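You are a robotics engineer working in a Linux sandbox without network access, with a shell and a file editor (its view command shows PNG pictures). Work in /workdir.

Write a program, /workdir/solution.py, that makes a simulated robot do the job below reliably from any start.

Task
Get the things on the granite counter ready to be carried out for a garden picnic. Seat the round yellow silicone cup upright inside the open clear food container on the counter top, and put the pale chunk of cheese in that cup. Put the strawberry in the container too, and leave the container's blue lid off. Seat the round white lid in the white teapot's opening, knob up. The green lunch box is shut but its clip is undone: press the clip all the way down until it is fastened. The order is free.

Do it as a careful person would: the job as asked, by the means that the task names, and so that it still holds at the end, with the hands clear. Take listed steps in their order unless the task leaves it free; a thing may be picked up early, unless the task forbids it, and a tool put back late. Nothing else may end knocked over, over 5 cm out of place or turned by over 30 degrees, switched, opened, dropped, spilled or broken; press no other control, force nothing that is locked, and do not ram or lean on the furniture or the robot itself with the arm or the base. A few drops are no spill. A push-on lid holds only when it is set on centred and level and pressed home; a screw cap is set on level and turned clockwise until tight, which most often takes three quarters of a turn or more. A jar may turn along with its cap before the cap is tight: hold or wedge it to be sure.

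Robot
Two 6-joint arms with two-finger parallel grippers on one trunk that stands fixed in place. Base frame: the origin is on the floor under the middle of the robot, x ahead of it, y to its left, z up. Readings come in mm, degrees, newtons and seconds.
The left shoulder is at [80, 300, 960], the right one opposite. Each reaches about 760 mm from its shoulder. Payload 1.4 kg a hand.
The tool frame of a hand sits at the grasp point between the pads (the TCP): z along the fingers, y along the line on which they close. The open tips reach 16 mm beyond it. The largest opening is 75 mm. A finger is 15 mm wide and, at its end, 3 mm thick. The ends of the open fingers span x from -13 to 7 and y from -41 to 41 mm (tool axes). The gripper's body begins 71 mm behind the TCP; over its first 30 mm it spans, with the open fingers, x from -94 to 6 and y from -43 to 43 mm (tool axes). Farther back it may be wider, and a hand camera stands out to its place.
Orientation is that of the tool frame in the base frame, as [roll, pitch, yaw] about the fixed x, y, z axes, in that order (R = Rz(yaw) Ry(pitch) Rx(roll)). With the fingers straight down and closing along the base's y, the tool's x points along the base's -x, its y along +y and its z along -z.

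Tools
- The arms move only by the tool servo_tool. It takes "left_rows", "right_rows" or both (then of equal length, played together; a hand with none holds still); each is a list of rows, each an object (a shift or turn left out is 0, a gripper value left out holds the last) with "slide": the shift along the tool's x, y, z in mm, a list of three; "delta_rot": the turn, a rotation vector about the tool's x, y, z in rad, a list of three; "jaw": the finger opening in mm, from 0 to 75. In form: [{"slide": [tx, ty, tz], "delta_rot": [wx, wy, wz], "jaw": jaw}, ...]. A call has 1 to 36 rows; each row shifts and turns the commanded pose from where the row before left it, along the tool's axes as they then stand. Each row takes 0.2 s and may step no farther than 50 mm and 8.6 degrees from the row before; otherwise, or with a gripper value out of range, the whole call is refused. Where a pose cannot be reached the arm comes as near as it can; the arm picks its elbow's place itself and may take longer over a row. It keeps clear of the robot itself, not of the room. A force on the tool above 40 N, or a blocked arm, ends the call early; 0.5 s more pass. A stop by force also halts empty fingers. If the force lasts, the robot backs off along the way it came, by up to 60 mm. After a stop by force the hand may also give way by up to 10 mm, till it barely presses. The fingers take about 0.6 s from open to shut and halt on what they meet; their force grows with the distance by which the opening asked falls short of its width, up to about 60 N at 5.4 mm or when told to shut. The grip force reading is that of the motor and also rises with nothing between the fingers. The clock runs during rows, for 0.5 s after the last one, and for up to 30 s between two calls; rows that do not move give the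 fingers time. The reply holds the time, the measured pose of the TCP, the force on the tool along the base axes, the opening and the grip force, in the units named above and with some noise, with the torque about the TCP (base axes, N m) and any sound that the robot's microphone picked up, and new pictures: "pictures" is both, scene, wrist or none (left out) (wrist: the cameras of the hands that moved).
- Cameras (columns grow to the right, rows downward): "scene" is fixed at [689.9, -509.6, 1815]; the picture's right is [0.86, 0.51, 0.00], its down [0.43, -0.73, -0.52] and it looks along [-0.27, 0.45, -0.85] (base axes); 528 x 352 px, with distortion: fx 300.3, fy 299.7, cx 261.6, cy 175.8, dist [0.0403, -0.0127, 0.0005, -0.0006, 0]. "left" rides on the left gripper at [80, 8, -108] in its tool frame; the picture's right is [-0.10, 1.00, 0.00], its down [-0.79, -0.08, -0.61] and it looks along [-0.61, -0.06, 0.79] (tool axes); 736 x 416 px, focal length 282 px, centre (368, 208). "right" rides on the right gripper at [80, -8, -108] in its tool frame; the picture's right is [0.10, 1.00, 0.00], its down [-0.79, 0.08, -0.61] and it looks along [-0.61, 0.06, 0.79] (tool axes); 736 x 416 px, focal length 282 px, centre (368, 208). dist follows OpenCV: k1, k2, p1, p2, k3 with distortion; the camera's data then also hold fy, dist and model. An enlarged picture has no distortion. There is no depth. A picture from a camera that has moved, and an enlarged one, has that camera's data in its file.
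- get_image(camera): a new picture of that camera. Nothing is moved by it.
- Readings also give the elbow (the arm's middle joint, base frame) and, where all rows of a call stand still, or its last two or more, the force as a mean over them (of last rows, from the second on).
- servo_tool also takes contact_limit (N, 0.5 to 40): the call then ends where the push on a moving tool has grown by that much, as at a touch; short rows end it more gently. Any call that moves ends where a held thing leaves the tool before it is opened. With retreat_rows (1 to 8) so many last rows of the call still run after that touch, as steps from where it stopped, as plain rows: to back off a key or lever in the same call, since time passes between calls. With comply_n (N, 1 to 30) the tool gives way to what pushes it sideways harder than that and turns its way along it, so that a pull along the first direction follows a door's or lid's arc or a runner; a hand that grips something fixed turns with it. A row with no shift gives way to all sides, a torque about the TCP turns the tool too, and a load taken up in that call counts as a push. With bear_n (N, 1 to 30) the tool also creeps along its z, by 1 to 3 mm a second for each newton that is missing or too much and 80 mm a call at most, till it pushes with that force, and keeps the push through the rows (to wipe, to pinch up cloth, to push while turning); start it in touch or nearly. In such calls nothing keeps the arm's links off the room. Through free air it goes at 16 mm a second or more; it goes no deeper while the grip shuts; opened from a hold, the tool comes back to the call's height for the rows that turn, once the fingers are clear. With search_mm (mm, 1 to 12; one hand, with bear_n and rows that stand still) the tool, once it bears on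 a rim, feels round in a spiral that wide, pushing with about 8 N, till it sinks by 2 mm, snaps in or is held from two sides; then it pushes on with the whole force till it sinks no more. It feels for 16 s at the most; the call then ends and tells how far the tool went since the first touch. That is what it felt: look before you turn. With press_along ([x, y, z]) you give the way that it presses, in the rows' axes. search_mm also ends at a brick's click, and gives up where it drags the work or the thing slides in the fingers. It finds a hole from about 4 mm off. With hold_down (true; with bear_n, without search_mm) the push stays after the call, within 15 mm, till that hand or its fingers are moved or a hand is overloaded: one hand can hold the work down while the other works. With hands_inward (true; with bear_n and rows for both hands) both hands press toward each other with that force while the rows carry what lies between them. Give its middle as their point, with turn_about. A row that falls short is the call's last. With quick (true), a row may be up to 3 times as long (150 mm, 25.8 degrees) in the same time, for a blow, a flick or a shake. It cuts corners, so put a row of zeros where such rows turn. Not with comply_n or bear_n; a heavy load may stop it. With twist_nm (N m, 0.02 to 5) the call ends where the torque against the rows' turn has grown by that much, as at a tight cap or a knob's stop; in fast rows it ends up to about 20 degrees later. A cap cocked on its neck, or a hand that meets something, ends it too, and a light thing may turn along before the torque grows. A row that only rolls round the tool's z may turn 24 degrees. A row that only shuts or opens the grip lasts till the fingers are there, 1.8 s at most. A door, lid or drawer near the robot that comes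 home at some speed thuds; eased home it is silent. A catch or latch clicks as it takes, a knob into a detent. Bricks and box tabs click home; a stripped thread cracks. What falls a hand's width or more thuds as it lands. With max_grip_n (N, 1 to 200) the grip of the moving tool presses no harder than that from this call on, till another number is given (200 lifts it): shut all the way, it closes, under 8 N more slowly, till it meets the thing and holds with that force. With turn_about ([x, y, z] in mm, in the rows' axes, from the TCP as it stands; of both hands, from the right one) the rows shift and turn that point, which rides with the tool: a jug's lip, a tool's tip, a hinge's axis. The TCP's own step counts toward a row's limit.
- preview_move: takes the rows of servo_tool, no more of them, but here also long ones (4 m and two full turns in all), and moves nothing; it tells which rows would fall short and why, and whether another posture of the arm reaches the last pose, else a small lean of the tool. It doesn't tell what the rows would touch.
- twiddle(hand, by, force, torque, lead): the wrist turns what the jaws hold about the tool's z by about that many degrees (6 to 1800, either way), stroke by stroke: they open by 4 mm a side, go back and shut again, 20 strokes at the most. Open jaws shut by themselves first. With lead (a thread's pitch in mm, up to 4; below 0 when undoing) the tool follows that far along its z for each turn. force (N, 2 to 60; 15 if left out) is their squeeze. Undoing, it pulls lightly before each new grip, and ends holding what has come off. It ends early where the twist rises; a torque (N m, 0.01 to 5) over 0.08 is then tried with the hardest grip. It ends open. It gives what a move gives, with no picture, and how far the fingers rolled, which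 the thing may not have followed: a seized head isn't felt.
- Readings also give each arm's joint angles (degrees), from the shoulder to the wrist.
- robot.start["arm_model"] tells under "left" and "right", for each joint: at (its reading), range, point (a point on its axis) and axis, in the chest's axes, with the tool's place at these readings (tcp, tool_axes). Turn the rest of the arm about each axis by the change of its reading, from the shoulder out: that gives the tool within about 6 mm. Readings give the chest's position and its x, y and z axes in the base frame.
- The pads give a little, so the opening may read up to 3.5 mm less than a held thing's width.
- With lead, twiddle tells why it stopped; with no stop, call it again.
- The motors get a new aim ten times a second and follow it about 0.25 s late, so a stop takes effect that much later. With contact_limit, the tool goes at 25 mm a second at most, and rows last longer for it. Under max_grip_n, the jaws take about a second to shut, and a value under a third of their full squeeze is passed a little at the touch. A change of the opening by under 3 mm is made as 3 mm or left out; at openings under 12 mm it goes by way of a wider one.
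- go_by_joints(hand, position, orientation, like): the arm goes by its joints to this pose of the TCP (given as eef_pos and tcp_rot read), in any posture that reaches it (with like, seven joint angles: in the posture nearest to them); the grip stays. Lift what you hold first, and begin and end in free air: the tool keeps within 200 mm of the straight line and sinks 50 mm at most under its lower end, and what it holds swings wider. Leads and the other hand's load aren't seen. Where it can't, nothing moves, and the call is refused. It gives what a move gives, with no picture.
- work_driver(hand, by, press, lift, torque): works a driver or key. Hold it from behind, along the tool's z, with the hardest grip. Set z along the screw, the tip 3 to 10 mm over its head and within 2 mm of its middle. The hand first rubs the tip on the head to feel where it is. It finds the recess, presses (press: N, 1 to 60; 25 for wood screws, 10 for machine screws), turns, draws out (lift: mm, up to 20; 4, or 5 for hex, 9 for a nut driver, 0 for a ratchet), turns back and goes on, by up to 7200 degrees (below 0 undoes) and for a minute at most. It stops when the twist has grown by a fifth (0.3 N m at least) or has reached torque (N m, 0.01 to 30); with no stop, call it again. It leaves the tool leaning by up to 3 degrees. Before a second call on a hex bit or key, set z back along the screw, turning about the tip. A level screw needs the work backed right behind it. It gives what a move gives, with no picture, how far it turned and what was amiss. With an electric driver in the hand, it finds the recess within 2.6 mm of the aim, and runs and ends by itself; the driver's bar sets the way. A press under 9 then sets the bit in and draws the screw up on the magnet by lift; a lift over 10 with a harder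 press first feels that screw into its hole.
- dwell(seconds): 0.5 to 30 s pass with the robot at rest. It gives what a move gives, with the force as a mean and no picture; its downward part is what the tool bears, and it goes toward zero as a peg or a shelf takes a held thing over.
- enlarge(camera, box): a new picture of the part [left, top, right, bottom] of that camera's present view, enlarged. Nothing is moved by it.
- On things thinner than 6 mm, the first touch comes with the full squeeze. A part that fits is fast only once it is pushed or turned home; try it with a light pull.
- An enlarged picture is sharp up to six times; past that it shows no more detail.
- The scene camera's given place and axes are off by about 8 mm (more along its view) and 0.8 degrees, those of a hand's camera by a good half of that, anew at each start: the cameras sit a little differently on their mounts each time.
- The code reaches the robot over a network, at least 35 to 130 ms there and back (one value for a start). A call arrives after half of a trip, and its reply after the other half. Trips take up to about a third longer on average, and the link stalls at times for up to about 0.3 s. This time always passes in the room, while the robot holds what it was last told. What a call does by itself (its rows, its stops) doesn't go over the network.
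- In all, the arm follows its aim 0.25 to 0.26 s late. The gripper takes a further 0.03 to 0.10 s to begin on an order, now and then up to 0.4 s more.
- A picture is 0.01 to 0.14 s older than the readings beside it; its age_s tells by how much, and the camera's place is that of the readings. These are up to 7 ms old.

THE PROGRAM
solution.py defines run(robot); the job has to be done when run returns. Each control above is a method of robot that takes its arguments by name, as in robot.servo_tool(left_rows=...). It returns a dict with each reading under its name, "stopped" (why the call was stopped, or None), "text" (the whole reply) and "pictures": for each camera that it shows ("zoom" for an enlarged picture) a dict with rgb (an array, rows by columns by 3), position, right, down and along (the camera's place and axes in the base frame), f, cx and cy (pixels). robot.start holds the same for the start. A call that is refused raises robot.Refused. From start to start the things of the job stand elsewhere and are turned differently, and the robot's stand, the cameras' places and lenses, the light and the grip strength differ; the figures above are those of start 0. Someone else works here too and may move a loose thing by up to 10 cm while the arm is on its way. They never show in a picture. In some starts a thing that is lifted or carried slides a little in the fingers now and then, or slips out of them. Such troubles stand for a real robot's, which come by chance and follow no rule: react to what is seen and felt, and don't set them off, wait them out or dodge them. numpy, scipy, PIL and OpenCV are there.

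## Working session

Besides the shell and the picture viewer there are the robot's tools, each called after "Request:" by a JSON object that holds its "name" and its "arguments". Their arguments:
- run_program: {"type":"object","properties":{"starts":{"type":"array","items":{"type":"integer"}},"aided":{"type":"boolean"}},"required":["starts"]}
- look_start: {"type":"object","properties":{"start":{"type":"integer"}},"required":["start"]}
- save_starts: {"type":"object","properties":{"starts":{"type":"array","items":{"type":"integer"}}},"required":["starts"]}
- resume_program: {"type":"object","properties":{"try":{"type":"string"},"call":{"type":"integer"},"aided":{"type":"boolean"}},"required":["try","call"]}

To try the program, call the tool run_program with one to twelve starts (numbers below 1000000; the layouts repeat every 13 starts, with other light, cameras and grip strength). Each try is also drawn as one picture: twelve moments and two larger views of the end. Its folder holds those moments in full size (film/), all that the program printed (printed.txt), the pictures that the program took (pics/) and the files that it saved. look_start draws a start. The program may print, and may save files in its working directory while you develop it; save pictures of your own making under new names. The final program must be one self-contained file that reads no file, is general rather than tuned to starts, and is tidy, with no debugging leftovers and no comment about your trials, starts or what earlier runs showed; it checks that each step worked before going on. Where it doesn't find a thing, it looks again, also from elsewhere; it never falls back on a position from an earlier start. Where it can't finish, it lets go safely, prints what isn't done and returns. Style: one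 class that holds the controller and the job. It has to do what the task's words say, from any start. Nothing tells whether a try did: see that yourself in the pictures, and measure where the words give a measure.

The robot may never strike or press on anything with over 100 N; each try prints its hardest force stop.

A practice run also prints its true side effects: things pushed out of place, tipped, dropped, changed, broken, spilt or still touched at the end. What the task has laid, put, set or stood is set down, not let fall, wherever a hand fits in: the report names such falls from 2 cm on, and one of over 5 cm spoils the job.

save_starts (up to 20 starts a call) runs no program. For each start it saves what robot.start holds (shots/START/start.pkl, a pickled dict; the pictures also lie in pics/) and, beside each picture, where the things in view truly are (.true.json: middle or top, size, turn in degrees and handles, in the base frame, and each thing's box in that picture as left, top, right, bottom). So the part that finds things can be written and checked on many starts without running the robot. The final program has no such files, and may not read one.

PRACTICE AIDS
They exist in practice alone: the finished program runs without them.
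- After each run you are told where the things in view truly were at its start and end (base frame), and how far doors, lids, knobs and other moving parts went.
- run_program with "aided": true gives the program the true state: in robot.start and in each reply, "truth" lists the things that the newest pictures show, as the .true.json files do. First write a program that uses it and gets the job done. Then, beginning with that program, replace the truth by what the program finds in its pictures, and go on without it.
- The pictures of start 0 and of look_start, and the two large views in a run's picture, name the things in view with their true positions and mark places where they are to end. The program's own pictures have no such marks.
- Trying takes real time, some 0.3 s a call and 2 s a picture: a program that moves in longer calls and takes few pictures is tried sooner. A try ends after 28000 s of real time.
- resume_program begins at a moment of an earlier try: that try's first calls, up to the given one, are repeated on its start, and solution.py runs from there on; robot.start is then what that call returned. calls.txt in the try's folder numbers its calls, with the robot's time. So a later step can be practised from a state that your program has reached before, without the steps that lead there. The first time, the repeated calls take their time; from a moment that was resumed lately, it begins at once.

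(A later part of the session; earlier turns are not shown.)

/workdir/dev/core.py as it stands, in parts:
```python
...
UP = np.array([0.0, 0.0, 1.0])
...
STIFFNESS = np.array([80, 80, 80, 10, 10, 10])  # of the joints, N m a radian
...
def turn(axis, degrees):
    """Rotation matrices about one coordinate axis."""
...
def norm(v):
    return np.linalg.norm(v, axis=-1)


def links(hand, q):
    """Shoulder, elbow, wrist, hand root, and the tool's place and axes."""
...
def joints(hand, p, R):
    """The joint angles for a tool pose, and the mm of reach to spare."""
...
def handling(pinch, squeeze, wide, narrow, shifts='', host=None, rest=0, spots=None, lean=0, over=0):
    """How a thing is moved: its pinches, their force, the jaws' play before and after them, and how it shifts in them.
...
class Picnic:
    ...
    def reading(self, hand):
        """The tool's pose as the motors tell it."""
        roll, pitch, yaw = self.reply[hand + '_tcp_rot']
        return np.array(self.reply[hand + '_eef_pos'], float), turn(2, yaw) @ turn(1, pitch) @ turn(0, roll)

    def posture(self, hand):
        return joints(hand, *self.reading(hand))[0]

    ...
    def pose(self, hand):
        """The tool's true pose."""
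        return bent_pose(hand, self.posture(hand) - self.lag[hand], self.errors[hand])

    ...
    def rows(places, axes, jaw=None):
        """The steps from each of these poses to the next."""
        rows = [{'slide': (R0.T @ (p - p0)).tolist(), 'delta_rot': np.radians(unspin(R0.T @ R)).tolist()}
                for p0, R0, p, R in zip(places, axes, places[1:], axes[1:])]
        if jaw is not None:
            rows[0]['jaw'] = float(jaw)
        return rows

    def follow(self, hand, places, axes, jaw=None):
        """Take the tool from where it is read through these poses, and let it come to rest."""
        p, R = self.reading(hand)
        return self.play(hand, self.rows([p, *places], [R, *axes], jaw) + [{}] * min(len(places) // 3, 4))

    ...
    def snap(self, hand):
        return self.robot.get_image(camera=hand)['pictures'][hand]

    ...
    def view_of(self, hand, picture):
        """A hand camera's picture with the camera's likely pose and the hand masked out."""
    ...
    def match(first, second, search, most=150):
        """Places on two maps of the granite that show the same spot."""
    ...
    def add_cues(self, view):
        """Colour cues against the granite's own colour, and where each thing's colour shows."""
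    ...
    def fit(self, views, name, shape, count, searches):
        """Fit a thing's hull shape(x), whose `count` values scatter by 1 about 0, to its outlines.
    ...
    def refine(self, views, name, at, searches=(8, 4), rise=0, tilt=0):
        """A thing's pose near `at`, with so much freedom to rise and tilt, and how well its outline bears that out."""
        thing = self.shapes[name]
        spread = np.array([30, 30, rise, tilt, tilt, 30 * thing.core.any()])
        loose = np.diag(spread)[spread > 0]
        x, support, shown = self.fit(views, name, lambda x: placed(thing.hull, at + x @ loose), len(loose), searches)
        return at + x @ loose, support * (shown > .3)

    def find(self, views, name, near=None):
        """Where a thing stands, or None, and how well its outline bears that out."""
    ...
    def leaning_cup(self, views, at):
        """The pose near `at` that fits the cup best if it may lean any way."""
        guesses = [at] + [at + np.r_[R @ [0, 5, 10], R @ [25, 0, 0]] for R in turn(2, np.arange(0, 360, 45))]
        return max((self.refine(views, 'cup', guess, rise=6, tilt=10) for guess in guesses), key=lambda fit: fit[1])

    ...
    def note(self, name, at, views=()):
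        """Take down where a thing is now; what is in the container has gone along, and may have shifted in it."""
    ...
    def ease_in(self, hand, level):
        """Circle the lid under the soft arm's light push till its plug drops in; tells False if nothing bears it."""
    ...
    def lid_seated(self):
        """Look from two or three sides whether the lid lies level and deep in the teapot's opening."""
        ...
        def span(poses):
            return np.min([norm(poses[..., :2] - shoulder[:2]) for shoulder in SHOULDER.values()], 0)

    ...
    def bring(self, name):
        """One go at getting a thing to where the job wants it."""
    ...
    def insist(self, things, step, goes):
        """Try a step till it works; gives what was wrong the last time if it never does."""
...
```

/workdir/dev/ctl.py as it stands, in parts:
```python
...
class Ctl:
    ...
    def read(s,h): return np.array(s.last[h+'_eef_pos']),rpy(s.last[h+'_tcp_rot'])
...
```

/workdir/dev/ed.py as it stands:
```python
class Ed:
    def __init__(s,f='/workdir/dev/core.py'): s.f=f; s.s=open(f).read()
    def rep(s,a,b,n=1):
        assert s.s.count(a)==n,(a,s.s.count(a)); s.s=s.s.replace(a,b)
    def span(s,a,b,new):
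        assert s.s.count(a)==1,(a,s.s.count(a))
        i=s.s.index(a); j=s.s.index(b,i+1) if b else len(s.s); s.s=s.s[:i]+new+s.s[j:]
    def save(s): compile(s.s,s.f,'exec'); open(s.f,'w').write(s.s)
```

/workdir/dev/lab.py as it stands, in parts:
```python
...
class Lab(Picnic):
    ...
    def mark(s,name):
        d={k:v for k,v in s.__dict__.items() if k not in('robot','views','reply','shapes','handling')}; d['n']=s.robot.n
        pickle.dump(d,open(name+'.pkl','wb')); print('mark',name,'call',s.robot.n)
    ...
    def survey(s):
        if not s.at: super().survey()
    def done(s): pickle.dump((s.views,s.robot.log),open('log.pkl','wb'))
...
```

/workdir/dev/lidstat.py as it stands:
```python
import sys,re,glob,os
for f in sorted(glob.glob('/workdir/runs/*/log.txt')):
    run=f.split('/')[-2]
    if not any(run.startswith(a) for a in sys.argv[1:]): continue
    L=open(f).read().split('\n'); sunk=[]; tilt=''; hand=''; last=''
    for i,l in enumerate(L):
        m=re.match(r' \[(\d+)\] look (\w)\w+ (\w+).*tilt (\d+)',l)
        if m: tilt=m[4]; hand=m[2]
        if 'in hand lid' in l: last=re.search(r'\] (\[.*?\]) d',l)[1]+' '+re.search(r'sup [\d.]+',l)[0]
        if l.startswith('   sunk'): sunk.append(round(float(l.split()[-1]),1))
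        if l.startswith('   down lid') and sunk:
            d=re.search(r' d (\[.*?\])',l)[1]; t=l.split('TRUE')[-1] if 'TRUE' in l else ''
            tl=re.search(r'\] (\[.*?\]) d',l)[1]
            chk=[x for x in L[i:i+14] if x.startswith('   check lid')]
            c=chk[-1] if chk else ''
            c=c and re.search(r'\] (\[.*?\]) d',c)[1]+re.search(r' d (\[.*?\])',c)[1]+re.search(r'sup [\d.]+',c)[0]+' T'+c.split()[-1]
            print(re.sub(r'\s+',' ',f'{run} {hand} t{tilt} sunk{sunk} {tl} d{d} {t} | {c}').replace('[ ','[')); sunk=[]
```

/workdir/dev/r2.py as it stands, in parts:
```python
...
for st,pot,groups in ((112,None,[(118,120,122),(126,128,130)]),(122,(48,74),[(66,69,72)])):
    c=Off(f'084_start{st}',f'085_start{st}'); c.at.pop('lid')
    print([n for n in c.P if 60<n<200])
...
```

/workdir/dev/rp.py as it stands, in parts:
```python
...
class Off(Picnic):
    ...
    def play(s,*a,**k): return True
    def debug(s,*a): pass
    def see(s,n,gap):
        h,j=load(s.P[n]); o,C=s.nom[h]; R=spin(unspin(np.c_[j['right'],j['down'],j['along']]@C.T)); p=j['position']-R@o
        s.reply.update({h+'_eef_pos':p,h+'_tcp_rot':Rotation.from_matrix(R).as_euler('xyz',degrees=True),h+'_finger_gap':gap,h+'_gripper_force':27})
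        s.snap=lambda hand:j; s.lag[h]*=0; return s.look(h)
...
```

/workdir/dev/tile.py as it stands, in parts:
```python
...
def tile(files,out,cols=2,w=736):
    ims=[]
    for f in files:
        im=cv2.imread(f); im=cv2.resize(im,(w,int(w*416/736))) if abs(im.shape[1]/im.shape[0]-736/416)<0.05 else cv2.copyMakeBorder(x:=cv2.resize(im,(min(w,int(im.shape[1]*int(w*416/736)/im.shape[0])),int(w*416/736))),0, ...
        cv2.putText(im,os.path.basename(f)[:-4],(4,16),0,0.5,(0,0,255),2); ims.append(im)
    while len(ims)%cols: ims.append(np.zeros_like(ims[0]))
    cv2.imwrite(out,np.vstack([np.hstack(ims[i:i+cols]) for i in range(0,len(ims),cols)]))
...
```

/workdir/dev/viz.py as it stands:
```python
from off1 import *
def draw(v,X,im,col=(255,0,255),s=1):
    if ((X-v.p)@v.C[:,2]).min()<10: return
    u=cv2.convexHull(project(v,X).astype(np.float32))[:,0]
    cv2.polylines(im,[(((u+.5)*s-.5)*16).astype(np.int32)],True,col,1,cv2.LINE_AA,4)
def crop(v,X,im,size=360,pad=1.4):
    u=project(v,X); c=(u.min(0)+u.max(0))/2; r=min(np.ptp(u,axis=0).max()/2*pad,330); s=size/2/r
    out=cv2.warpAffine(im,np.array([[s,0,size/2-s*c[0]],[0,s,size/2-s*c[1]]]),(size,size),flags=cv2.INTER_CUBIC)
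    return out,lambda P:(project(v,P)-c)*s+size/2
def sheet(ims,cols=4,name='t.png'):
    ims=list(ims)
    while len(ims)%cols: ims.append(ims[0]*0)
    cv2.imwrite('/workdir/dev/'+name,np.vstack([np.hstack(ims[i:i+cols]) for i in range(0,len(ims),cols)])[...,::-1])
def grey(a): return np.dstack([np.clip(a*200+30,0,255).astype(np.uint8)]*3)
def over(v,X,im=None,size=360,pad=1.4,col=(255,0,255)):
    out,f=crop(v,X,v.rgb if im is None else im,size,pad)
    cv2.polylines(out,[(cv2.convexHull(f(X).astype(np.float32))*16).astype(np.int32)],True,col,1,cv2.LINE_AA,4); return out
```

View /workdir/dev/t1.png

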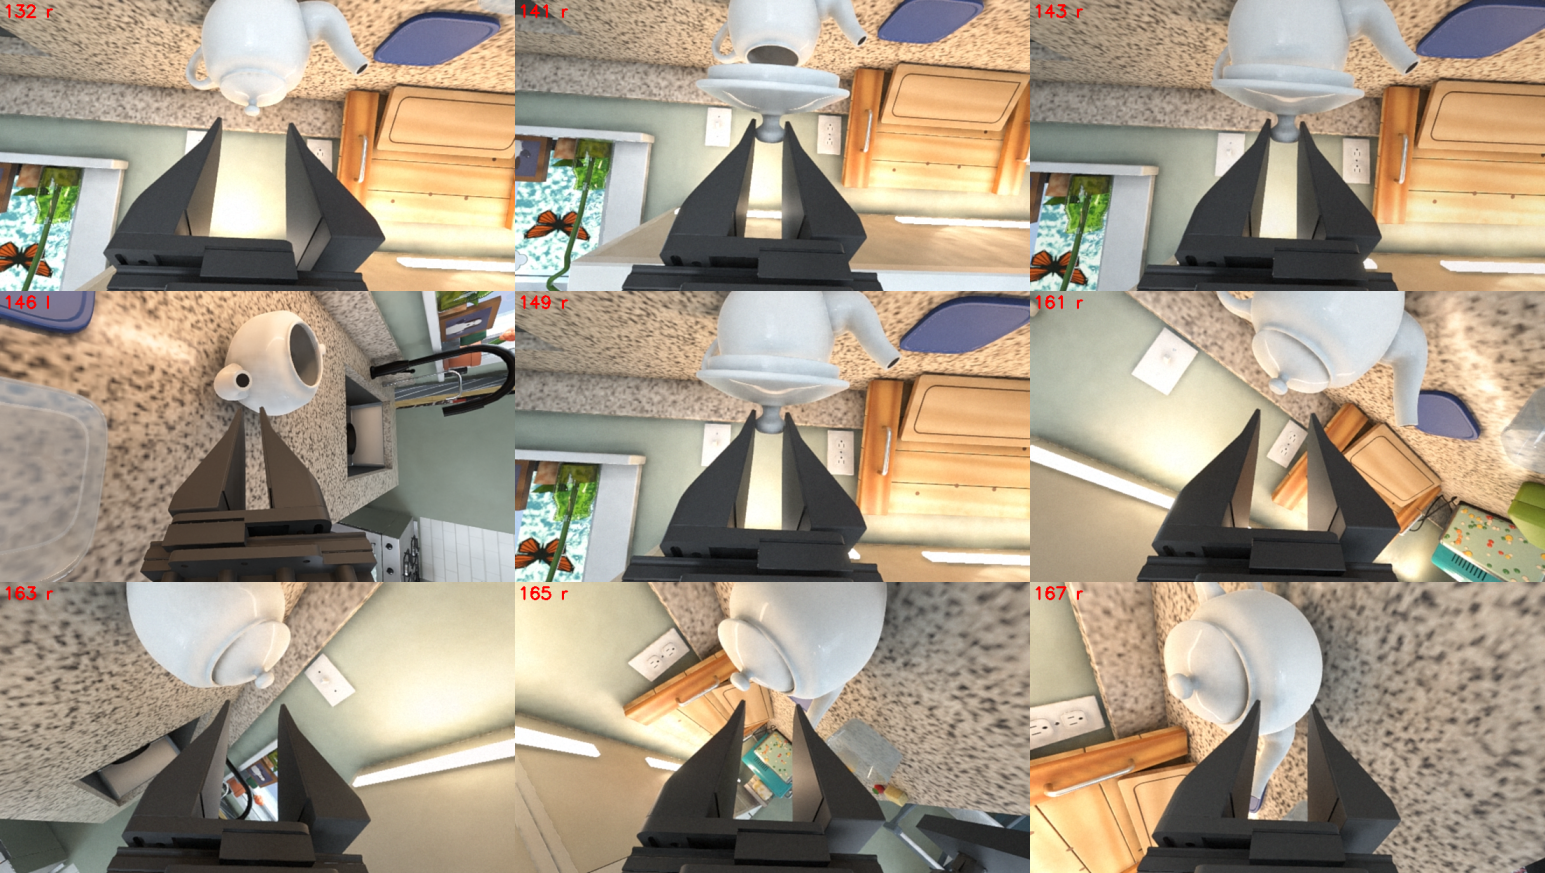

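```bash
cd /workdir/dev; cat > e30.py <<'E'
from ed import Ed
e=Ed()
e.rep('''    @staticmethod
    def between(hand''','''    def strain(self, hand, point, direction):
        """By how much the soft joints give for each newton that a point of the tool pushes with in a direction."""
        p, R = links(hand, self.posture(hand) + np.vstack([np.zeros(6), np.eye(6) * .1]))[4:]
        spots = p + R @ point
        return np.degrees((spots[1:] - spots[0]) @ direction / np.radians(100) / STIFFNESS)

    @staticmethod
    def between(hand''')
e.span('''        q = self.posture(hand)
        p, R = links(hand, q + np.vstack([np.zeros(6), np.eye(6) * .1]))[4:]''','''        rise = np.r_[np.linspace(0, 23''','')
e.rep('''        forces = np.r_[rise, rise[::-1]]
        with suppress(Trouble):
            self.play(hand, self.rows(*links(hand, q + np.outer(forces, strain))[4:]), quick=True)''',
'''        postures = self.posture(hand) + np.outer(np.r_[rise, rise[::-1]], self.strain(hand, point, direction))
        with suppress(Trouble):
            self.play(hand, self.rows(*links(hand, postures)[4:]), quick=True)''')
e.span('''    def ease_in(self''','''            sunk = level''','''    def ease_in(self, hand, level):
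        """Circle the lid under a light, plumb push till its plug drops in; tells False if nothing bears it."""
        angle = np.arange(-160, 961, 20)
        spiral = turn(2, angle)[:, :, 0] * np.interp(angle, (0, 240, 780, 960), (0, 1, 1, 0))[:, None]
        for along, across, down, force in ((4.5, 8.5, 13, 2.5), (6.5, 11, 0, .5)):
            p, R = self.reading(hand)
            way = spiral * [along, across, 0] - np.interp(angle, (-160, -60), (0, down))[:, None] * UP
            postures = joints(hand, p + way @ turn(2, self.posture(hand)[0]).T, np.tile(R, (len(way), 1, 1)))[0]
            push = np.outer(np.interp(angle, (-60, 60), (0, force)), self.strain(hand, [0, 0, 8], -UP))
            self.follow(hand, *links(hand, postures + push)[4:])
''')
e.rep('''        if view is None:
            return
        p, R = self.pose(held.hand)
''','''        if view is None:
            view = self.view_of(held.hand, self.snap(held.hand))
            self.add_cues(view)
        p, R = self.pose(held.hand)
''')
e.span('''    def leaning_cup(self''','''    def lying_cup''','''    def leaning(self, views, name, at, *leans):
        """The pose near `at` that fits a round thing best if it may lean any way, as (aside, up, degrees) suggest."""
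        guesses = [at] + [at + np.r_[R @ [0, aside, up], R @ [degrees, 0, 0]]
                          for aside, up, degrees in leans for R in turn(2, np.arange(0, 360, 45))]
        return max((self.refine(views, name, guess, rise=6, tilt=10) for guess in guesses), key=lambda fit: fit[1])

''')
e.rep("self.leaning_cup(views, at)","self.leaning(views, 'cup', at, (5, 10, 25))")
e.rep('''        if support > .4 and at[2] > seat[2] - 4:
            self.note('lid', at)
''','''        if support < .55:
            at, support = self.leaning(views, 'lid', seat, (7, 2, 10), (13, 3, 21))
            self.debug('check free', 'lid', at, support, seat, views[-1])
        if support > (.4 if 'lid' in self.at else .25) and at[2] > seat[2] - 4:
            self.note('lid', at)
''')
e.rep('''        close = name in self.at and norm(self.at[name][:2] - self.at[host][:2]) < 110
''','''        close = norm(self.at[name][:2] - self.at[host][:2]) < 110 if name in self.at else name == 'lid'
''')
e.save()
E
python3 e30.py; diff core_v16.py core.py | head -120
cat > r3.py <<'E'
from rp import *
for st,pot,groups in ((112,None,[(118,120,122),(161,163,165),(169,171,173),(81,103,146)]),(122,(48,74),[(66,69,72),(76,79,82)])):
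    c=Off(f'084_start{st}',f'085_start{st}'); c.at.pop('lid')
    if pot:
        v=c.see(48,12); at,s=c.find([v],'teapot',c.at['teapot']); c.note('teapot',at,[v])
    pot=c.at['teapot']; seat=np.r_[pot[:3]+109*UP,0,0,0]; c.at['lid']=seat.copy()
    for g in groups:
        views=[]
        for n in g:
            views.append(c.see(n,33 if 'right' in c.P[n] else 12))
            seen,s=c.refine(views[-1:],'teapot',pot,rise=5)
            if s>.35: views[-1].p=views[-1].p+pot[:3]-seen[:3]
        at,s=c.refine(views,'lid',seat,(6,4),rise=3,tilt=5); a2,s2=c.leaning(views,'lid',seat,(7,2,10),(13,3,21))
        print(st,g,at-seat,round(s,2),'|',a2-seat,round(s2,2))
c=Off('084_start122','085_start122'); p,R=links('right',np.array([0,38,54,26,0,0.]))[4:]
for q in ([0,38,54,26,0,0],[0,52,24,48,0,0],[0,30,74,3,0,0]):
    q=np.array(q,float); c.posture=lambda h:q; s=c.strain('right',[0,0,8],-UP)*2.5; print(s,links('right',q+s)[4]-links('right',q)[4])
E
python3 r3.py
```

```text
420a421,426
>     def strain(self, hand, point, direction):
>         """By how much the soft joints give for each newton that a point of the tool pushes with in a direction."""
>         p, R = links(hand, self.posture(hand) + np.vstack([np.zeros(6), np.eye(6) * .1]))[4:]
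>         spots = p + R @ point
>         return np.degrees((spots[1:] - spots[0]) @ direction / np.radians(100) / STIFFNESS)
> 
1030,1033c1036,1040
<     def leaning_cup(self, views, at):
<         """The pose near `at` that fits the cup best if it may lean any way."""
<         guesses = [at] + [at + np.r_[R @ [0, 5, 10], R @ [25, 0, 0]] for R in turn(2, np.arange(0, 360, 45))]
<         return max((self.refine(views, 'cup', guess, rise=6, tilt=10) for guess in guesses), key=lambda fit: fit[1])
---
>     def leaning(self, views, name, at, *leans):
>         """The pose near `at` that fits a round thing best if it may lean any way, as (aside, up, degrees) suggest."""
>         guesses = [at] + [at + np.r_[R @ [0, aside, up], R @ [degrees, 0, 0]]
>                           for aside, up, degrees in leans for R in turn(2, np.arange(0, 360, 45))]
>         return max((self.refine(views, name, guess, rise=6, tilt=10) for guess in guesses), key=lambda fit: fit[1])
1359c1366,1367
<             return
---
>             view = self.view_of(held.hand, self.snap(held.hand))
>             self.add_cues(view)
1436,1437c1444,1445
<         """Circle the lid under the soft arm's light push till its plug drops in; tells False if nothing bears it."""
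<         angle = np.arange(0, 961, 20)
---
>         """Circle the lid under a light, plumb push till its plug drops in; tells False if nothing bears it."""
>         angle = np.arange(-160, 961, 20)
1439c1447
<         for along, across, down in ((4.5, 8.5, 30), (7.5, 12, 3)):
---
>         for along, across, down, force in ((4.5, 8.5, 13, 2.5), (6.5, 11, 0, .5)):
1441,1443c1449,1452
<             circling = spiral * [along, across, 0] - down * UP
<             way = np.vstack([np.linspace([0, 0, 0], circling[0], 9), circling])
<             self.follow(hand, p + way @ turn(2, self.posture(hand)[0]).T, [R] * len(way))
---
>             way = spiral * [along, across, 0] - np.interp(angle, (-160, -60), (0, down))[:, None] * UP
>             postures = joints(hand, p + way @ turn(2, self.posture(hand)[0]).T, np.tile(R, (len(way), 1, 1)))[0]
>             push = np.outer(np.interp(angle, (-60, 60), (0, force)), self.strain(hand, [0, 0, 8], -UP))
>             self.follow(hand, *links(hand, postures + push)[4:])
1516c1525
<                 free, better = self.leaning_cup(views, at)
---
>                 free, better = self.leaning(views, 'cup', at, (5, 10, 25))
1545c1554,1557
<         if support > .4 and at[2] > seat[2] - 4:
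---
>         if support < .55:
>             at, support = self.leaning(views, 'lid', seat, (7, 2, 10), (13, 3, 21))
>             self.debug('check free', 'lid', at, support, seat, views[-1])
>         if support > (.4 if 'lid' in self.at else .25) and at[2] > seat[2] - 4:
1582c1594
<         close = name in self.at and norm(self.at[name][:2] - self.at[host][:2]) < 110
---
>         close = norm(self.at[name][:2] - self.at[host][:2]) < 110 if name in self.at else name == 'lid'
1668,1671d1679
<         q = self.posture(hand)
<         p, R = links(hand, q + np.vstack([np.zeros(6), np.eye(6) * .1]))[4:]
<         spots = p + R @ point
<         strain = np.degrees((spots[1:] - spots[0]) @ direction / np.radians(100) / STIFFNESS)
1673c1681
<         forces = np.r_[rise, rise[::-1]]
---
>         postures = self.posture(hand) + np.outer(np.r_[rise, rise[::-1]], self.strain(hand, point, direction))
1675c1683
<             self.play(hand, self.rows(*links(hand, q + np.outer(forces, strain))[4:]), quick=True)
---
>             self.play(hand, self.rows(*links(hand, postures)[4:]), quick=True)
112 (118, 120, 122) [ 4.9 -1.3  1.   0.7 -4.3  0. ] 0.74 | [ 4.  -1.1  0.9  0.4 -5.7  0. ] 0.74
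112 (161, 163, 165) [ 4.8 -0.2 -1.6  1.6  5.5  0. ] 0.32 | [  7.5  -0.7   1.8  -0.2 -12.8   0. ] 0.78
112 (169, 171, 173) [ 0.2 -2.4  1.5 -5.   8.9  0. ] 0.32 | [  6.4  -0.5   2.7   0.4 -11.7   0. ] 0.67
112 (81, 103, 146) [ 2.8 -2.3 -2.9  5.6  4.7  0. ] 0.51 | [ 6.1  2.8 -3.1 -0.6  9.   0. ] 0.56
122 (66, 69, 72) [ 0.8 -0.7  0.3  0.9 -7.2  0. ] 0.14 | [ 13.6   2.4   3.5   3.1 -21.8   0. ] 0.56
122 (76, 79, 82) [ 1.3 -0.3  0.2  1.2 -7.5  0. ] 0.16 | [ 13.6   2.3   3.4   2.8 -22.    0. ] 0.57
[ 0.   1.1  0.8  2.8 -0.  -0. ] [ -7.7   0.  -26.6]
[ 0.   1.1  0.7  2.6 -0.  -0. ] [ -7.    0.  -24.1]
[ 0.   1.1  0.9  3.2 -0.  -0. ] [ -6.8   0.  -30.2]
```

```bash
cd /workdir; cat > solution.py <<'E'
import sys
sys.path.insert(0,'/workdir/dev')
from lab import *
def run(robot):
    out=sys.stdout; sys.stdout=open('log.txt','w',buffering=1)
    c=Lab(robot); t=time.process_time()
    try:
        c.survey(); c.mark('surveyed')
        keep=c.at['lid'].copy(); print('OPEN',c.lid_seated()); c.at['lid']=keep
        for off in ((0,0),(4,0),(-4,0),(0,4)):
            o=np.array(off)@turn(2,c.at['teapot'][5])[:2,:2]
            c.handling['lid'].spots=((o[0],o[0]),(o[1],o[1]),(110.5,110.5)); c.tried['lid']=[]
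            print('OFF',off); print('WHY',off,c.insist((), lambda: c.bring('lid'), 1))
    except BaseException:
        import traceback; traceback.print_exc(file=sys.stdout); raise
    finally:
        c.done(); print('END calls',c.robot.n,'cpu',int(time.process_time()-t)); sys.stdout.close(); sys.stdout=out
        print(''.join(l for l in open('log.txt') if l.startswith(('TROUBLE','Not','END','WHY','OPEN')))[:600])
E
```

```text
(no output)
```

Request:
{"name": "run_program", "arguments": {"starts": [43,112,40], "aided": true}}

```text
start 43: the program ran to its end; ended at 346 s after 179 calls; force stops 0; side effects: none; picture: runs/086_start43/film.png
truly, at the start (base frame, mm): muffin cup middle [490.0, 100.0, 930.0], turned 100.0 degrees; food container middle [619.0, -80.0, 943.0], turned -85.0 degrees; parmesan chunk middle [432.0, -13.0, 927.0], turned 89.0 degrees; strawberry middle [509.0, -24.0, 928.0], turned 119.0 degrees; teapot lid middle [470.0, -195.0, 934.0], turned -55.0 degrees; teapot middle [698.0, -313.0, 973.0], turned -114.0 degrees; lunch box clip middle [539.0, 234.0, 976.0], turned to 90.0 degrees (shut 0.0, open 90.0); dishwasher start button middle [426.0, -475.0, 835.0], slid to -0.0 (shut 0.0, open 3.0); lunch box middle [626.0, 234.0, 936.0], turned -90.0 degrees; lunch box lid middle [627.0, 236.0, 982.0], turned to -0.0 degrees (shut 0.0, open 105.0); narrow cabinet drawer middle [631.0, 237.0, 775.0], slid to 0.0 (shut 0.0, open 400.0); dishwasher door middle [455.0, -272.0, 489.0], turned to 0.0 degrees (shut 0.0, open 88.0)
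truly, at the end (base frame, mm): muffin cup middle [490.0, 100.0, 930.0], turned 100.0 degrees; food container middle [619.0, -80.0, 943.0], turned -85.0 degrees; parmesan chunk middle [432.0, -13.0, 927.0], turned 89.0 degrees; strawberry middle [509.0, -24.0, 928.0], turned 119.0 degrees; teapot lid middle [694.0, -314.0, 1043.0], turned -82.0 degrees; teapot middle [695.0, -314.0, 973.0], turned -118.0 degrees; lunch box clip middle [539.0, 234.0, 976.0], turned to 90.0 degrees (shut 0.0, open 90.0); lid middle [770.0, -76.0, 919.0], turned -90.0 degrees; lunch box lid middle [627.0, 236.0, 982.0], turned to -0.0 degrees (shut 0.0, open 105.0); lunch box middle [626.0, 234.0, 936.0], turned -90.0 degrees; garbage disposal switch middle [1037.0, -380.0, 1081.0], turned to -24.0 degrees (shut -24.0, open 24.0)
truly, parts that move: lunch box clip turns from 0 (shut) to 90 (open) degrees: 90 at the start, 90 to 90 on the way, 90 at the end; dishwasher start button slides from 0 (shut) to 3 (open) mm: -0 at the start, -0 to -0 on the way, -0 at the end; lunch box lid turns from 0 (shut) to 105 (open) degrees: -0 at the start, -0 to -0 on the way, -0 at the end; narrow cabinet drawer slides from 0 (shut) to 400 (open) mm: 0 at the start, 0 to 0 on the way, 0 at the end; dishwasher door turns from 0 (shut) to 88 (open) degrees: 0 at the start, 0 to 0 on the way, 0 at the end; toaster cancel button slides from 0 (shut) to 3 (open) mm: -0 at the start, -0 to -0 on the way, -0 at the end; garbage disposal switch turns from -24 (shut) to 24 (open) degrees: -24 at the start, -24 to -24 on the way, -24 at the end
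OPEN False
WHY (0, 0) None
WHY (4, 0) None
WHY (-4, 0) None
WHY (0, 4) None
END calls 179 cpu 36

start 112: the program ran to its end; ended at 360 s after 167 calls; force stops 0; side effects: none; picture: runs/086_start112/film.png
truly, at the start (base frame, mm): muffin cup middle [537.0, 102.0, 930.0], turned -162.0 degrees; food container middle [544.0, -44.0, 943.0], turned -4.0 degrees; parmesan chunk middle [404.0, 82.0, 927.0], turned 52.0 degrees; strawberry middle [426.0, 133.0, 928.0], turned 108.0 degrees; teapot lid middle [504.0, -328.0, 934.0], turned -173.0 degrees; teapot middle [686.0, -284.0, 973.0], turned -62.0 degrees; lunch box clip middle [489.0, 291.0, 976.0], turned to 90.0 degrees (shut 0.0, open 90.0); dishwasher start button middle [376.0, -525.0, 835.0], slid to -0.0 (shut 0.0, open 3.0); lunch box middle [576.0, 291.0, 936.0], turned -90.0 degrees; lunch box lid middle [577.0, 293.0, 982.0], turned to -0.0 degrees (shut 0.0, open 105.0); narrow cabinet drawer middle [581.0, 187.0, 775.0], slid to 0.0 (shut 0.0, open 400.0); dishwasher door middle [405.0, -322.0, 489.0], turned to 0.0 degrees (shut 0.0, open 88.0)
truly, at the end (base frame, mm): muffin cup middle [537.0, 102.0, 930.0], turned -162.0 degrees; food container middle [544.0, -44.0, 943.0], turned -4.0 degrees; parmesan chunk middle [404.0, 82.0, 927.0], turned 52.0 degrees; strawberry middle [426.0, 133.0, 928.0], turned 108.0 degrees; teapot lid middle [684.0, -288.0, 1044.0], turned -163.0 degrees; teapot middle [686.0, -284.0, 973.0], turned -61.0 degrees; lunch box clip middle [489.0, 291.0, 976.0], turned to 90.0 degrees (shut 0.0, open 90.0); lunch box lid middle [577.0, 293.0, 982.0], turned to -0.0 degrees (shut 0.0, open 105.0); lid middle [720.0, -19.0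, 919.0], turned -90.0 degrees; lunch box middle [576.0, 291.0, 936.0], turned -90.0 degrees; garbage disposal switch middle [987.0, -430.0, 1081.0], turned to -24.0 degrees (shut -24.0, open 24.0); toaster lever middle [705.0, 635.0, 1023.0], slid to -0.0 (shut 0.0, open 60.0)
truly, parts that move: lunch box clip turns from 0 (shut) to 90 (open) degrees: 90 at the start, 90 to 90 on the way, 90 at the end; dishwasher start button slides from 0 (shut) to 3 (open) mm: -0 at the start, -0 to -0 on the way, -0 at the end; lunch box lid turns from 0 (shut) to 105 (open) degrees: -0 at the start, -0 to -0 on the way, -0 at the end; narrow cabinet drawer slides from 0 (shut) to 400 (open) mm: 0 at the start, 0 to 0 on the way, 0 at the end; dishwasher door turns from 0 (shut) to 88 (open) degrees: 0 at the start, 0 to 0 on the way, 0 at the end; toaster lever slides from 0 (shut) to 60 (open) mm: -0 at the start, -0 to -0 on the way, -0 at the end; toaster cancel button slides from 0 (shut) to 3 (open) mm: -0 at the start, -0 to -0 on the way, -0 at the end; toaster dial turns from 0 (shut) to 240 (open) degrees: 120 at the start, 120 to 120 on the way, 120 at the end
OPEN False
WHY (0, 0) None
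WHY (4, 0) None
TROUBLE the lid did not stay where it was put
WHY (-4, 0) the lid did not stay where it was put
TROUBLE the lid is not where it was
WHY (0, 4) the lid is not where it was
END calls 167 cpu 41

start 40: the program ran to its end; ended at 346 s after 167 calls; force stops 0; side effects: none; picture: runs/086_start40/film.png
truly, at the start (base frame, mm): muffin cup middle [635.0, 82.0, 930.0], turned -5.0 degrees; food container middle [617.0, -63.0, 943.0], turned 173.0 degrees; parmesan chunk middle [506.0, -62.0, 927.0], turned 11.0 degrees; strawberry middle [440.0, 66.0, 928.0], turned -36.0 degrees; teapot lid middle [515.0, -283.0, 934.0], turned -9.0 degrees; teapot middle [749.0, -286.0, 973.0], turned -57.0 degrees; lunch box clip middle [539.0, 252.0, 976.0], turned to 90.0 degrees (shut 0.0, open 90.0); dishwasher start button middle [426.0, -575.0, 835.0], slid to -0.0 (shut 0.0, open 3.0); lunch box middle [626.0, 252.0, 936.0], turned -90.0 degrees; lunch box lid middle [627.0, 254.0, 982.0], turned to -0.0 degrees (shut 0.0, open 105.0); narrow cabinet drawer middle [631.0, 137.0, 775.0], slid to 0.0 (shut 0.0, open 400.0); dishwasher door middle [455.0, -372.0, 489.0], turned to 0.0 degrees (shut 0.0, open 88.0)
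truly, at the end (base frame, mm): muffin cup middle [635.0, 82.0, 930.0], turned -5.0 degrees; food container middle [617.0, -63.0, 943.0], turned 173.0 degrees; parmesan chunk middle [506.0, -62.0, 927.0], turned 11.0 degrees; strawberry middle [440.0, 66.0, 928.0], turned -36.0 degrees; teapot lid middle [750.0, -285.0, 1043.0], turned -12.0 degrees; teapot middle [748.0, -285.0, 973.0], turned -56.0 degrees; lunch box clip middle [539.0, 252.0, 976.0], turned to 90.0 degrees (shut 0.0, open 90.0); lid middle [770.0, -58.0, 919.0], turned -90.0 degrees; lunch box lid middle [627.0, 254.0, 982.0], turned to -0.0 degrees (shut 0.0, open 105.0); lunch box middle [626.0, 252.0, 936.0], turned -90.0 degrees; toaster dial middle [660.0, 619.0, 961.0], turned to 120.0 degrees (shut 0.0, open 240.0); garbage disposal switch middle [1037.0, -480.0, 1081.0], turned to -24.0 degrees (shut -24.0, open 24.0)
truly, parts that move: lunch box clip turns from 0 (shut) to 90 (open) degrees: 90 at the start, 90 to 90 on the way, 90 at the end; dishwasher start button slides from 0 (shut) to 3 (open) mm: -0 at the start, -0 to -0 on the way, -0 at the end; lunch box lid turns from 0 (shut) to 105 (open) degrees: -0 at the start, -0 to -0 on the way, -0 at the end; narrow cabinet drawer slides from 0 (shut) to 400 (open) mm: 0 at the start, 0 to 0 on the way, 0 at the end; dishwasher door turns from 0 (shut) to 88 (open) degrees: 0 at the start, 0 to 0 on the way, 0 at the end; toaster dial turns from 0 (shut) to 240 (open) degrees: 120 at the start, 120 to 120 on the way, 120 at the end; toaster cancel button slides from 0 (shut) to 3 (open) mm: -0 at the start, -0 to -0 on the way, -0 at the end; garbage disposal switch turns from -24 (shut) to 24 (open) degrees: -24 at the start, -24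 to -24 on the way, -24 at the end
OPEN False
WHY (0, 0) None
WHY (4, 0) None
WHY (-4, 0) None
WHY (0, 4) None
END calls 167 cpu 32
```

```bash
cd /workdir; python3 dev/lidstat.py 086; for s in 43 112 40; do grep -B12 -m1 OPEN runs/086_start$s/log.txt | grep 'check' | cut -c1-130; done
```

```text
086_start112 r t44 sunk[3.6] [0.2 -2.1 -179.6] d[5.1 -0.6 -3.6] [690. -286. 1043.] -172.0 1 | [0.6 -0.1 0. ][2.8 0.3 0. ]sup 0.76 T0
086_start112 r t44 sunk[2.6] [-0.5 -1.4 178.8] d[2.2 -1.4 -2.6] [691. -286. 1043.] -171.0 0 | [0.7 -0.6 0. ][2. 0.2 -0.1]sup 0.77 T0
086_start112 r t43 sunk[-1.9, -1.2] [-0.3 -2.5 -1.4] d[5.5 -1.3 1.2] [675. -291. 1049.] -166.0 6 | [-1.2 6.3 0. ][-6.3 -3.6 1.3]sup 0.45 T14
086_start40 r t43 sunk[3.1] [0.3 -1.9 -179.5] d[3.5 0.3 -3.1] [750. -289. 1043.] -10.0 0 | [1.1 -0.5 0. ][-2.1 0.2 -0.3]sup 0.53 T0
086_start40 r t43 sunk[3.4] [0.2 -1.8 -179. ] d[3.5 -0.3 -3.4] [754. -288. 1043.] -12.0 1 | [1.2 0.1 0. ][2.6 0.3 -0.2]sup 0.60 T0
086_start40 r t45 sunk[3.5] [0.1 -1.8 1.2] d[3.7 0.8 -3.5] [747. -287. 1043.] -11.0 0 | [-0.2 -0.2 0. ][-2.6 0.5 -0.5]sup 0.57 T0
086_start40 r t45 sunk[3.3] [-0.1 -1.8 0.7] d[3.2 -2.3 -3.3] [751. -285. 1043.] -12.0 0 | [0.8 -0.2 0. ][0.8 3. -0.2]sup 0.62 T0
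086_start43 r t45 sunk[3.1] [-0.6 -1.6 175.9] d[3.9 -3.7 -3.1] [693. -315. 1043.] -69.0 1 | [-0.2 0.1 0. ][-2.6 0.4 -0.2]sup 0.57 T0
086_start43 r t44 sunk[2.8] [-0.3 -0.9 -4. ] d[-3.1 -0.5 -2.8] [695. -316. 1043.] -75.0 1 | [-0.1 -0.2 0. ][-0.9 0. -0.1]sup 0.61 T0
086_start43 r t45 sunk[1.4] [-0.6 -2.1 -4.4] d[2.3 -1.6 -1.4] [691. -316. 1044.] -79.0 2 | [0.4 -0.4 0. ][-1.9 0.6 -0.2]sup 0.58 T0
086_start43 r t42 sunk[3.1] [-0.9 -1.2 -4.6] d[0.6 -2.8 -3.1] [694. -314. 1043.] -82.0 0 | [1.1 -1.1 0. ][-0.4 1.9 -0.3]sup 0.64 T0
   check teapot [ 697.5 -316.6  972.2] [  0.   0. 243.] d [ 0.9 -0.1 -0.7] sup 0.83 TRUE [ 698. -313.  973.] -114.0 0
   check teapot [ 696.9 -317.3  972.7] [  0.   0. 243.] d [ 0.3 -0.8 -0.2] sup 0.72 TRUE [ 698. -313.  973.] -114.0 0
   check lid [ 707.6 -313.1 1039.6] [-4.1  8.4  0. ] d [ 8.2  2.  -3.1] sup 0.48 fill 0.36 TRUE [ 470. -195.  934.] -55.0 0
   check teapot [ 697.  -316.5  972.8] [  0.   0. 243.] d [ 0.5  0.  -0.1] sup 0.82 TRUE [ 698. -313.  973.] -114.0 0
   check lid [ 692.1 -311.4 1039.6] [-4.3 -4.5  0. ] d [-2.9  3.6 -3.3] sup 0.24 fill 0.38 TRUE [ 470. -195.  934.] -55.0 0
   check free lid [ 694.9 -313.9 1036.6] [-0.3 -5.1  0. ] d [ 0.1  2.6 -6.3] sup 0.50 fill 0.51 TRUE [ 470. -195.  934.] -55.0 0
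   check teapot [ 689.9 -290.3  972.6] [  0.   0. 297.] d [ 0.2 -0.3 -0.3] sup 0.86 TRUE [ 686. -284.  973.] -62.0 0
   check teapot [ 689.9 -290.1  972.9] [  0.   0. 297.] d [ 0.2 -0.1  0. ] sup 0.73 TRUE [ 686. -284.  973.] -62.0 0
   check lid [ 712.1 -287.9 1037.1] [-0.6 20.3  0. ] d [15.5  1.9 -4.7] sup 0.21 fill 0.36 TRUE [ 504. -328.  934.] -173.0 0
   check teapot [ 689.8 -290.3  973.3] [  0.   0. 297.] d [ 0.1 -0.3  0.4] sup 0.64 TRUE [ 686. -284.  973.] -62.0 0
   check lid [ 692.5 -295.9 1037.8] [ 4.1 -0.7  0. ] d [ 3.  -4.5 -5.2] sup 0.36 fill 0.38 TRUE [ 504. -328.  934.] -173.0 0
   check free lid [ 702.  -295.1 1035.1] [8.4 4.2 0. ] d [10.9 -2.2 -7.6] sup 0.50 fill 0.43 TRUE [ 504. -328.  934.] -173.0 0
   check teapot [ 749.6 -290.5  971.8] [  0.   0. 300.] d [ 1.6  0.3 -1.1] sup 0.70 TRUE [ 749. -286.  973.] -57.0 0
   check teapot [ 749.4 -292.3  971.8] [  0.   0. 300.] d [ 1.3 -1.4 -1.1] sup 0.91 TRUE [ 749. -286.  973.] -57.0 0
   check lid [ 743.2 -292.5 1038.9] [ 2.6 -3.8  0. ] d [-3.6 -0.8 -4.1] sup 0.59 fill 0.52 TRUE [ 515. -283.  934.] -9.0 0
   check teapot [ 749.6 -291.6  971.8] [  0.   0. 300.] d [ 1.5 -0.8 -1.1] sup 0.84 TRUE [ 749. -286.  973.] -57.0 0
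   check lid [ 754.1 -286.8 1037.9] [-1.6  3.4  0. ] d [ 4.8  3.4 -5.1] sup 0.50 fill 0.44 TRUE [ 515. -283.  934.] -9.0 0
   check free lid [ 751.1 -299.4 1035.4] [11.8  1.4  0. ] d [ 2.5 -4.5 -7.2] sup 0.78 fill 0.43 TRUE [ 515. -283.  934.] -9.0 0
```

```bash
cd /workdir; sed -n '/OFF (-4/,$p' runs/086_start112/log.txt | sed 's/  */ /g' | cut -c1-200
```

```text
OFF (-4, 0)
lid namespace(risk=np.float64(0.8091437422103237), hand='right', pinch=np.int64(26), yaw=np.float64(0.0), goal=array([ 685.7, -289.6, 1024.5, -0. , -0. , -0.2]))
 [121] look right 201 moved [ 0.1 0.2 -0. ] at [ 562.2 -287.3 1136.3] tilt 45
 take lid [ 693.4 -289.8 1043. ] [0. 0. 0.] d [ 3.7 -0.1 0. ] sup 0.61 fill 0.83 TRUE [ 690. -286. 1043.] -173.0 0
 shut lid gap 18.9 27.7 TRUE [ 690. -287. 1043.] -173.0 0
 [130] look right 215 moved [-0.2 -0.5 0.3] at [ 529.3 -295.4 1162.9] tilt 46
 hold [-1.4 0.3 -0.8 0.5 -0.4 -0.3 0. ]
 in hand lid [ 528.9 -295.3 1143.6] [-0.6 18. -0.3] d [0.6 0. 1.5] sup 0.76 fill 0.10 gap 18.9 27.1 TRUE [ 525. -291. 1144.] -172.0 18
 put risk 0.397338027357233 [ -1.8 -3.6 110.5]
 [132] look right 185 moved [-0.1 0.1 -0.4] at [ 590.4 -291.1 1107.2] tilt 44
 hold [ 0.7 0.2 -0.1 0. 1.3 -0. 0. ]
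 in hand lid [ 588.6 -290.4 1087.7] [ 0.5 20.9 -1. ] d [-1.3 0.2 -0.1] sup 0.83 fill 0.15 gap 18.9 27.5 TRUE [ 586. -287. 1088.] -173.0 20
 host teapot [ 690. -290.2 972.9] [ 0. 0. 297.] d [ 0.3 -0.6 0. ] sup 0.00 fill 0.77 gap 18.9 27.5 TRUE [ 686. -284. 973.] -61.0 0
 [135] look left 215 moved [0. 0.2 0.1] at [ 581.3 -157.5 1065.6] tilt 58
 locate teapot [ 689.8 -289.7 972.9] [ 0. 0. 297.] d [ 0.2 -0.1 0. ] sup 0.66 gap 18.9 27.0 TRUE [ 686. -284. 973.] -61.0 0
 put risk 0.4164910266498895 [ -1.8 -3.6 110.5]
 [138] look right 171 moved [0.1 0.1 0.1] at [ 581.2 -293.7 1106.7] tilt 43
 hold [ 0.7 -0.1 -0.1 -0.2 0.2 0. 0. ]
 in hand lid [ 578.8 -293.2 1087.2] [-0.1 22.5 -1.3] d [0. 0. 0.] sup 0.70 fill 0.16 gap 18.7 26.5 TRUE [ 577. -289. 1087.] -169.0 18
 host teapot [ 798.5 -343.4 972.9] [ 0. 0. 297.] d [108.6 -53.7 0. ] sup 0.11 fill 0.71 gap 18.7 26.5 TRUE [ 686. -284. 973.] -61.0 0
 hold [-3. 3.1 8.9 -0.2 -3.8 2.3 0. ]
 in hand lid [ 692.4 -286.8 1070.1] [ 2.2 -6.4 -2. ] d [11.8 4.4 -0.4] sup 0.55 fill 0.48 gap 18.7 26.5 TRUE [ 679. -287. 1071.] -169.0 7
 host teapot [ 689.8 -289.7 972.9] [ 0. 0. 297.] d [0. 0. 0.] sup 0.00 gap 18.7 26.5 TRUE [ 686. -284. 973.] -61.0 0
 hold [ 1.4 -1.8 -4.1 0.4 -0.6 -0.1 0. ]
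 in hand lid [ 684.4 -289.4 1053.9] [-0.1 -0.7 -0.9] d [0. 0. 0.] sup 0.49 fill 0.09 gap 18.7 26.7 TRUE [ 671. -290. 1056.] -168.0 2
 host teapot [ 689.8 -289.7 972.9] [ 0. 0. 297.] d [0. 0. 0.] sup 0.00 gap 18.7 26.7 TRUE [ 686. -284. 973.] -61.0 0
 sunk -1.8804168590029349
 sunk -1.2052456218600582
 down lid [ 690.4 -290.9 1045.7] [-0.3 -2.5 -1.4] d [ 5.5 -1.3 1.2] sup 0.00 gap 18.7 26.1 TRUE [ 675. -291. 1049.] -166.0 6
 [156] look right 153 moved [0. 0.1 0.1] at [ 616.6 -289.7 1091.3] tilt 54
 check teapot [ 690.2 -290. 972.5] [ 0. 0. 297.] d [ 0.4 -0.3 -0.4] sup 0.70 TRUE [ 686. -284. 973.] -61.0 0
 [158] look right 230 moved [ 0.1 -0. 0.3] at [ 621.2 -254.2 1097.9] tilt 57
 check teapot [ 689.7 -289.9 973.1] [ 0. 0. 297.] d [-0.1 -0.1 0.2] sup 0.89 TRUE [ 686. -284. 973.] -61.0 0
 check lid [ 682.7 -291.5 1042.3] [-2.2 -1.3 0. ] d [-6.6 -2.6 -0.6] sup 0.40 fill 0.90 TRUE [ 684. -288. 1044.] -163.0 14
 [160] look right 233 moved [ 0.2 0.3 -0. ] at [ 626.7 -335.7 1086.2] tilt 56
 check teapot [ 689.6 -290.1 973.1] [ 0. 0. 297.] d [-0.2 -0.4 0.2] sup 0.54 TRUE [ 686. -284. 973.] -61.0 0
 check lid [ 685.7 -292.9 1044.2] [-1.2 6.3 0. ] d [-6.3 -3.6 1.3] sup 0.45 fill 0.56 TRUE [ 684. -288. 1044.] -163.0 14
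 check free lid [ 685.6 -290.7 1043.7] [-6.3 13.1 0. ] d [-8.7 -3.2 1.3] sup 0.63 fill 0.66 TRUE [ 684. -288. 1044.] -163.0 14
TROUBLE the lid did not stay where it was put
WHY (-4, 0) the lid did not stay where it was put
OFF (0, 4)
lid namespace(risk=np.float64(1.0201569846415963), hand='right', pinch=np.int64(31), yaw=np.float64(180.0), goal=array([ 689.8, -285.7, 1024.5, -0. , 0. , -179.8]))
 [162] look right 196 moved [ 0.1 -0.1 0.2] at [ 565.6 -290.2 1124. ] tilt 44
 take lid [ 686.7 -291.2 1043.7] [ -6.3 13.1 180. ] d [ 1.1 -0.4 0. ] sup 0.59 fill 0.65 TRUE [ 684. -288. 1044.] -163.0 14
 [167] look right 110 moved [ 0.2 0.2 -0.2] at [ 684.8 -288.1 1061.4] tilt 61
 take lid [ 673.2 -284. 1043.7] [ -6.3 13.1 180. ] d [-13.5 7.2 0. ] sup 0.21 fill 0.05 TRUE [ 684. -288. 1044.] -163.0 14
TROUBLE the lid is not where it was
WHY (0, 4) the lid is not where it was
END calls 167 cpu 41
```

```bash
cd /workdir/dev; cat > lidhold.py <<'E'
import sys,re,glob,numpy as np
rows=[]
for f in sorted(glob.glob('/workdir/runs/*/log.txt')):
    run=f.split('/')[-2]
    if not any(run.startswith(a) for a in sys.argv[1:]): continue
    L=open(f).read().split('\n'); off=None; looked=False
    V=lambda s:np.array(s.split(),float)
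    for l in L:
        if ' look ' in l: looked=True
        m=re.match(r'   take lid \[(.*?)\].*TRUE \[(.*?)\]',l)
        if m and off is None: off=V(m[1])-V(m[2])
        m=re.match(r'   in hand lid \[(.*?)\] \[.*?\] d \[(.*?)\] sup ([\d.]+).*TRUE \[(.*?)\]',l)
        if m and off is not None:
            e=V(m[1])-V(m[4])-off; d=V(m[2]); rows.append((run,looked,float(m[3]),np.linalg.norm(d),np.linalg.norm(e),np.linalg.norm(e-d))); looked=False
for seen in (True,False):
  for lo,hi in ((0,.4),(.4,.5),(.5,.6),(.6,.7),(.7,1)):
    r=[x for x in rows if lo<=x[2]<hi and x[1]==seen]; a=[x for x in r if x[3]>0]
    print('registered' if seen else 'steep',lo,hi,'n',len(r),'accepted',len(a),'err',np.round(np.percentile([x[4] for x in a] or [0],(50,90,100)),1))
for x in rows:
    if x[3]>4.5: print(x[0],x[1],'sup',x[2],'moved %.1f err after %.1f before %.1f'%x[3:])
E
python3 lidhold.py 052 057 061 072 078 081 085 086
```

```text
registered 0 0.4 n 3 accepted 0 err [0. 0. 0.]
registered 0.4 0.5 n 18 accepted 11 err [2.6 5.  7. ]
registered 0.5 0.6 n 47 accepted 23 err [ 2.7  5.4 15.5]
registered 0.6 0.7 n 62 accepted 44 err [2.7 6.4 8.8]
registered 0.7 1 n 77 accepted 71 err [2.8 4.3 5.3]
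steep 0 0.4 n 7 accepted 0 err [0. 0. 0.]
steep 0.4 0.5 n 11 accepted 0 err [0. 0. 0.]
steep 0.5 0.6 n 3 accepted 1 err [12.9 12.9 12.9]
steep 0.6 0.7 n 1 accepted 0 err [0. 0. 0.]
steep 0.7 1 n 0 accepted 0 err [0. 0. 0.]
052_start26 True sup 0.69 moved 6.2 err after 3.2 before 3.3
052_start31 True sup 0.89 moved 5.0 err after 1.7 before 4.0
052_start35 True sup 0.55 moved 5.0 err after 3.4 before 2.5
057_start42 True sup 0.45 moved 4.8 err after 4.0 before 3.2
057_start42 True sup 0.63 moved 4.7 err after 2.7 before 6.2
057_start43 True sup 0.69 moved 9.4 err after 8.6 before 1.2
057_start43 True sup 0.49 moved 6.9 err after 2.6 before 9.5
057_start43 True sup 0.46 moved 7.9 err after 4.2 before 4.9
057_start43 True sup 0.53 moved 5.6 err after 2.4 before 3.7
057_start43 True sup 0.46 moved 5.9 err after 2.5 before 4.0
057_start51 True sup 0.51 moved 6.6 err after 4.4 before 4.1
061_start56 True sup 0.76 moved 4.9 err after 3.5 before 2.7
061_start57 True sup 0.93 moved 5.8 err after 3.2 before 3.8
072_start69 True sup 0.72 moved 5.1 err after 5.3 before 0.9
072_start71 True sup 0.69 moved 7.7 err after 8.8 before 1.3
072_start71 True sup 0.7 moved 5.8 err after 3.0 before 8.8
072_start78 True sup 0.65 moved 5.3 err after 6.7 before 1.9
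072_start78 True sup 0.59 moved 4.8 err after 2.1 before 6.8
078_start82 True sup 0.66 moved 4.9 err after 5.6 before 0.9
078_start83 True sup 0.48 moved 6.0 err after 7.0 before 1.2
078_start83 True sup 0.61 moved 6.0 err after 1.0 before 6.9
085_start122 True sup 0.51 moved 17.8 err after 15.5 before 2.7
085_start122 True sup 0.78 moved 19.1 err after 2.9 before 16.8
086_start112 False sup 0.55 moved 12.6 err after 12.9 before 0.9
086_start40 True sup 0.69 moved 6.1 err after 2.5 before 3.7
086_start40 True sup 0.69 moved 5.9 err after 2.7 before 3.6
086_start40 True sup 0.62 moved 7.6 err after 2.8 before 5.0
086_start43 True sup 0.68 moved 7.4 err after 7.5 before 0.3
```

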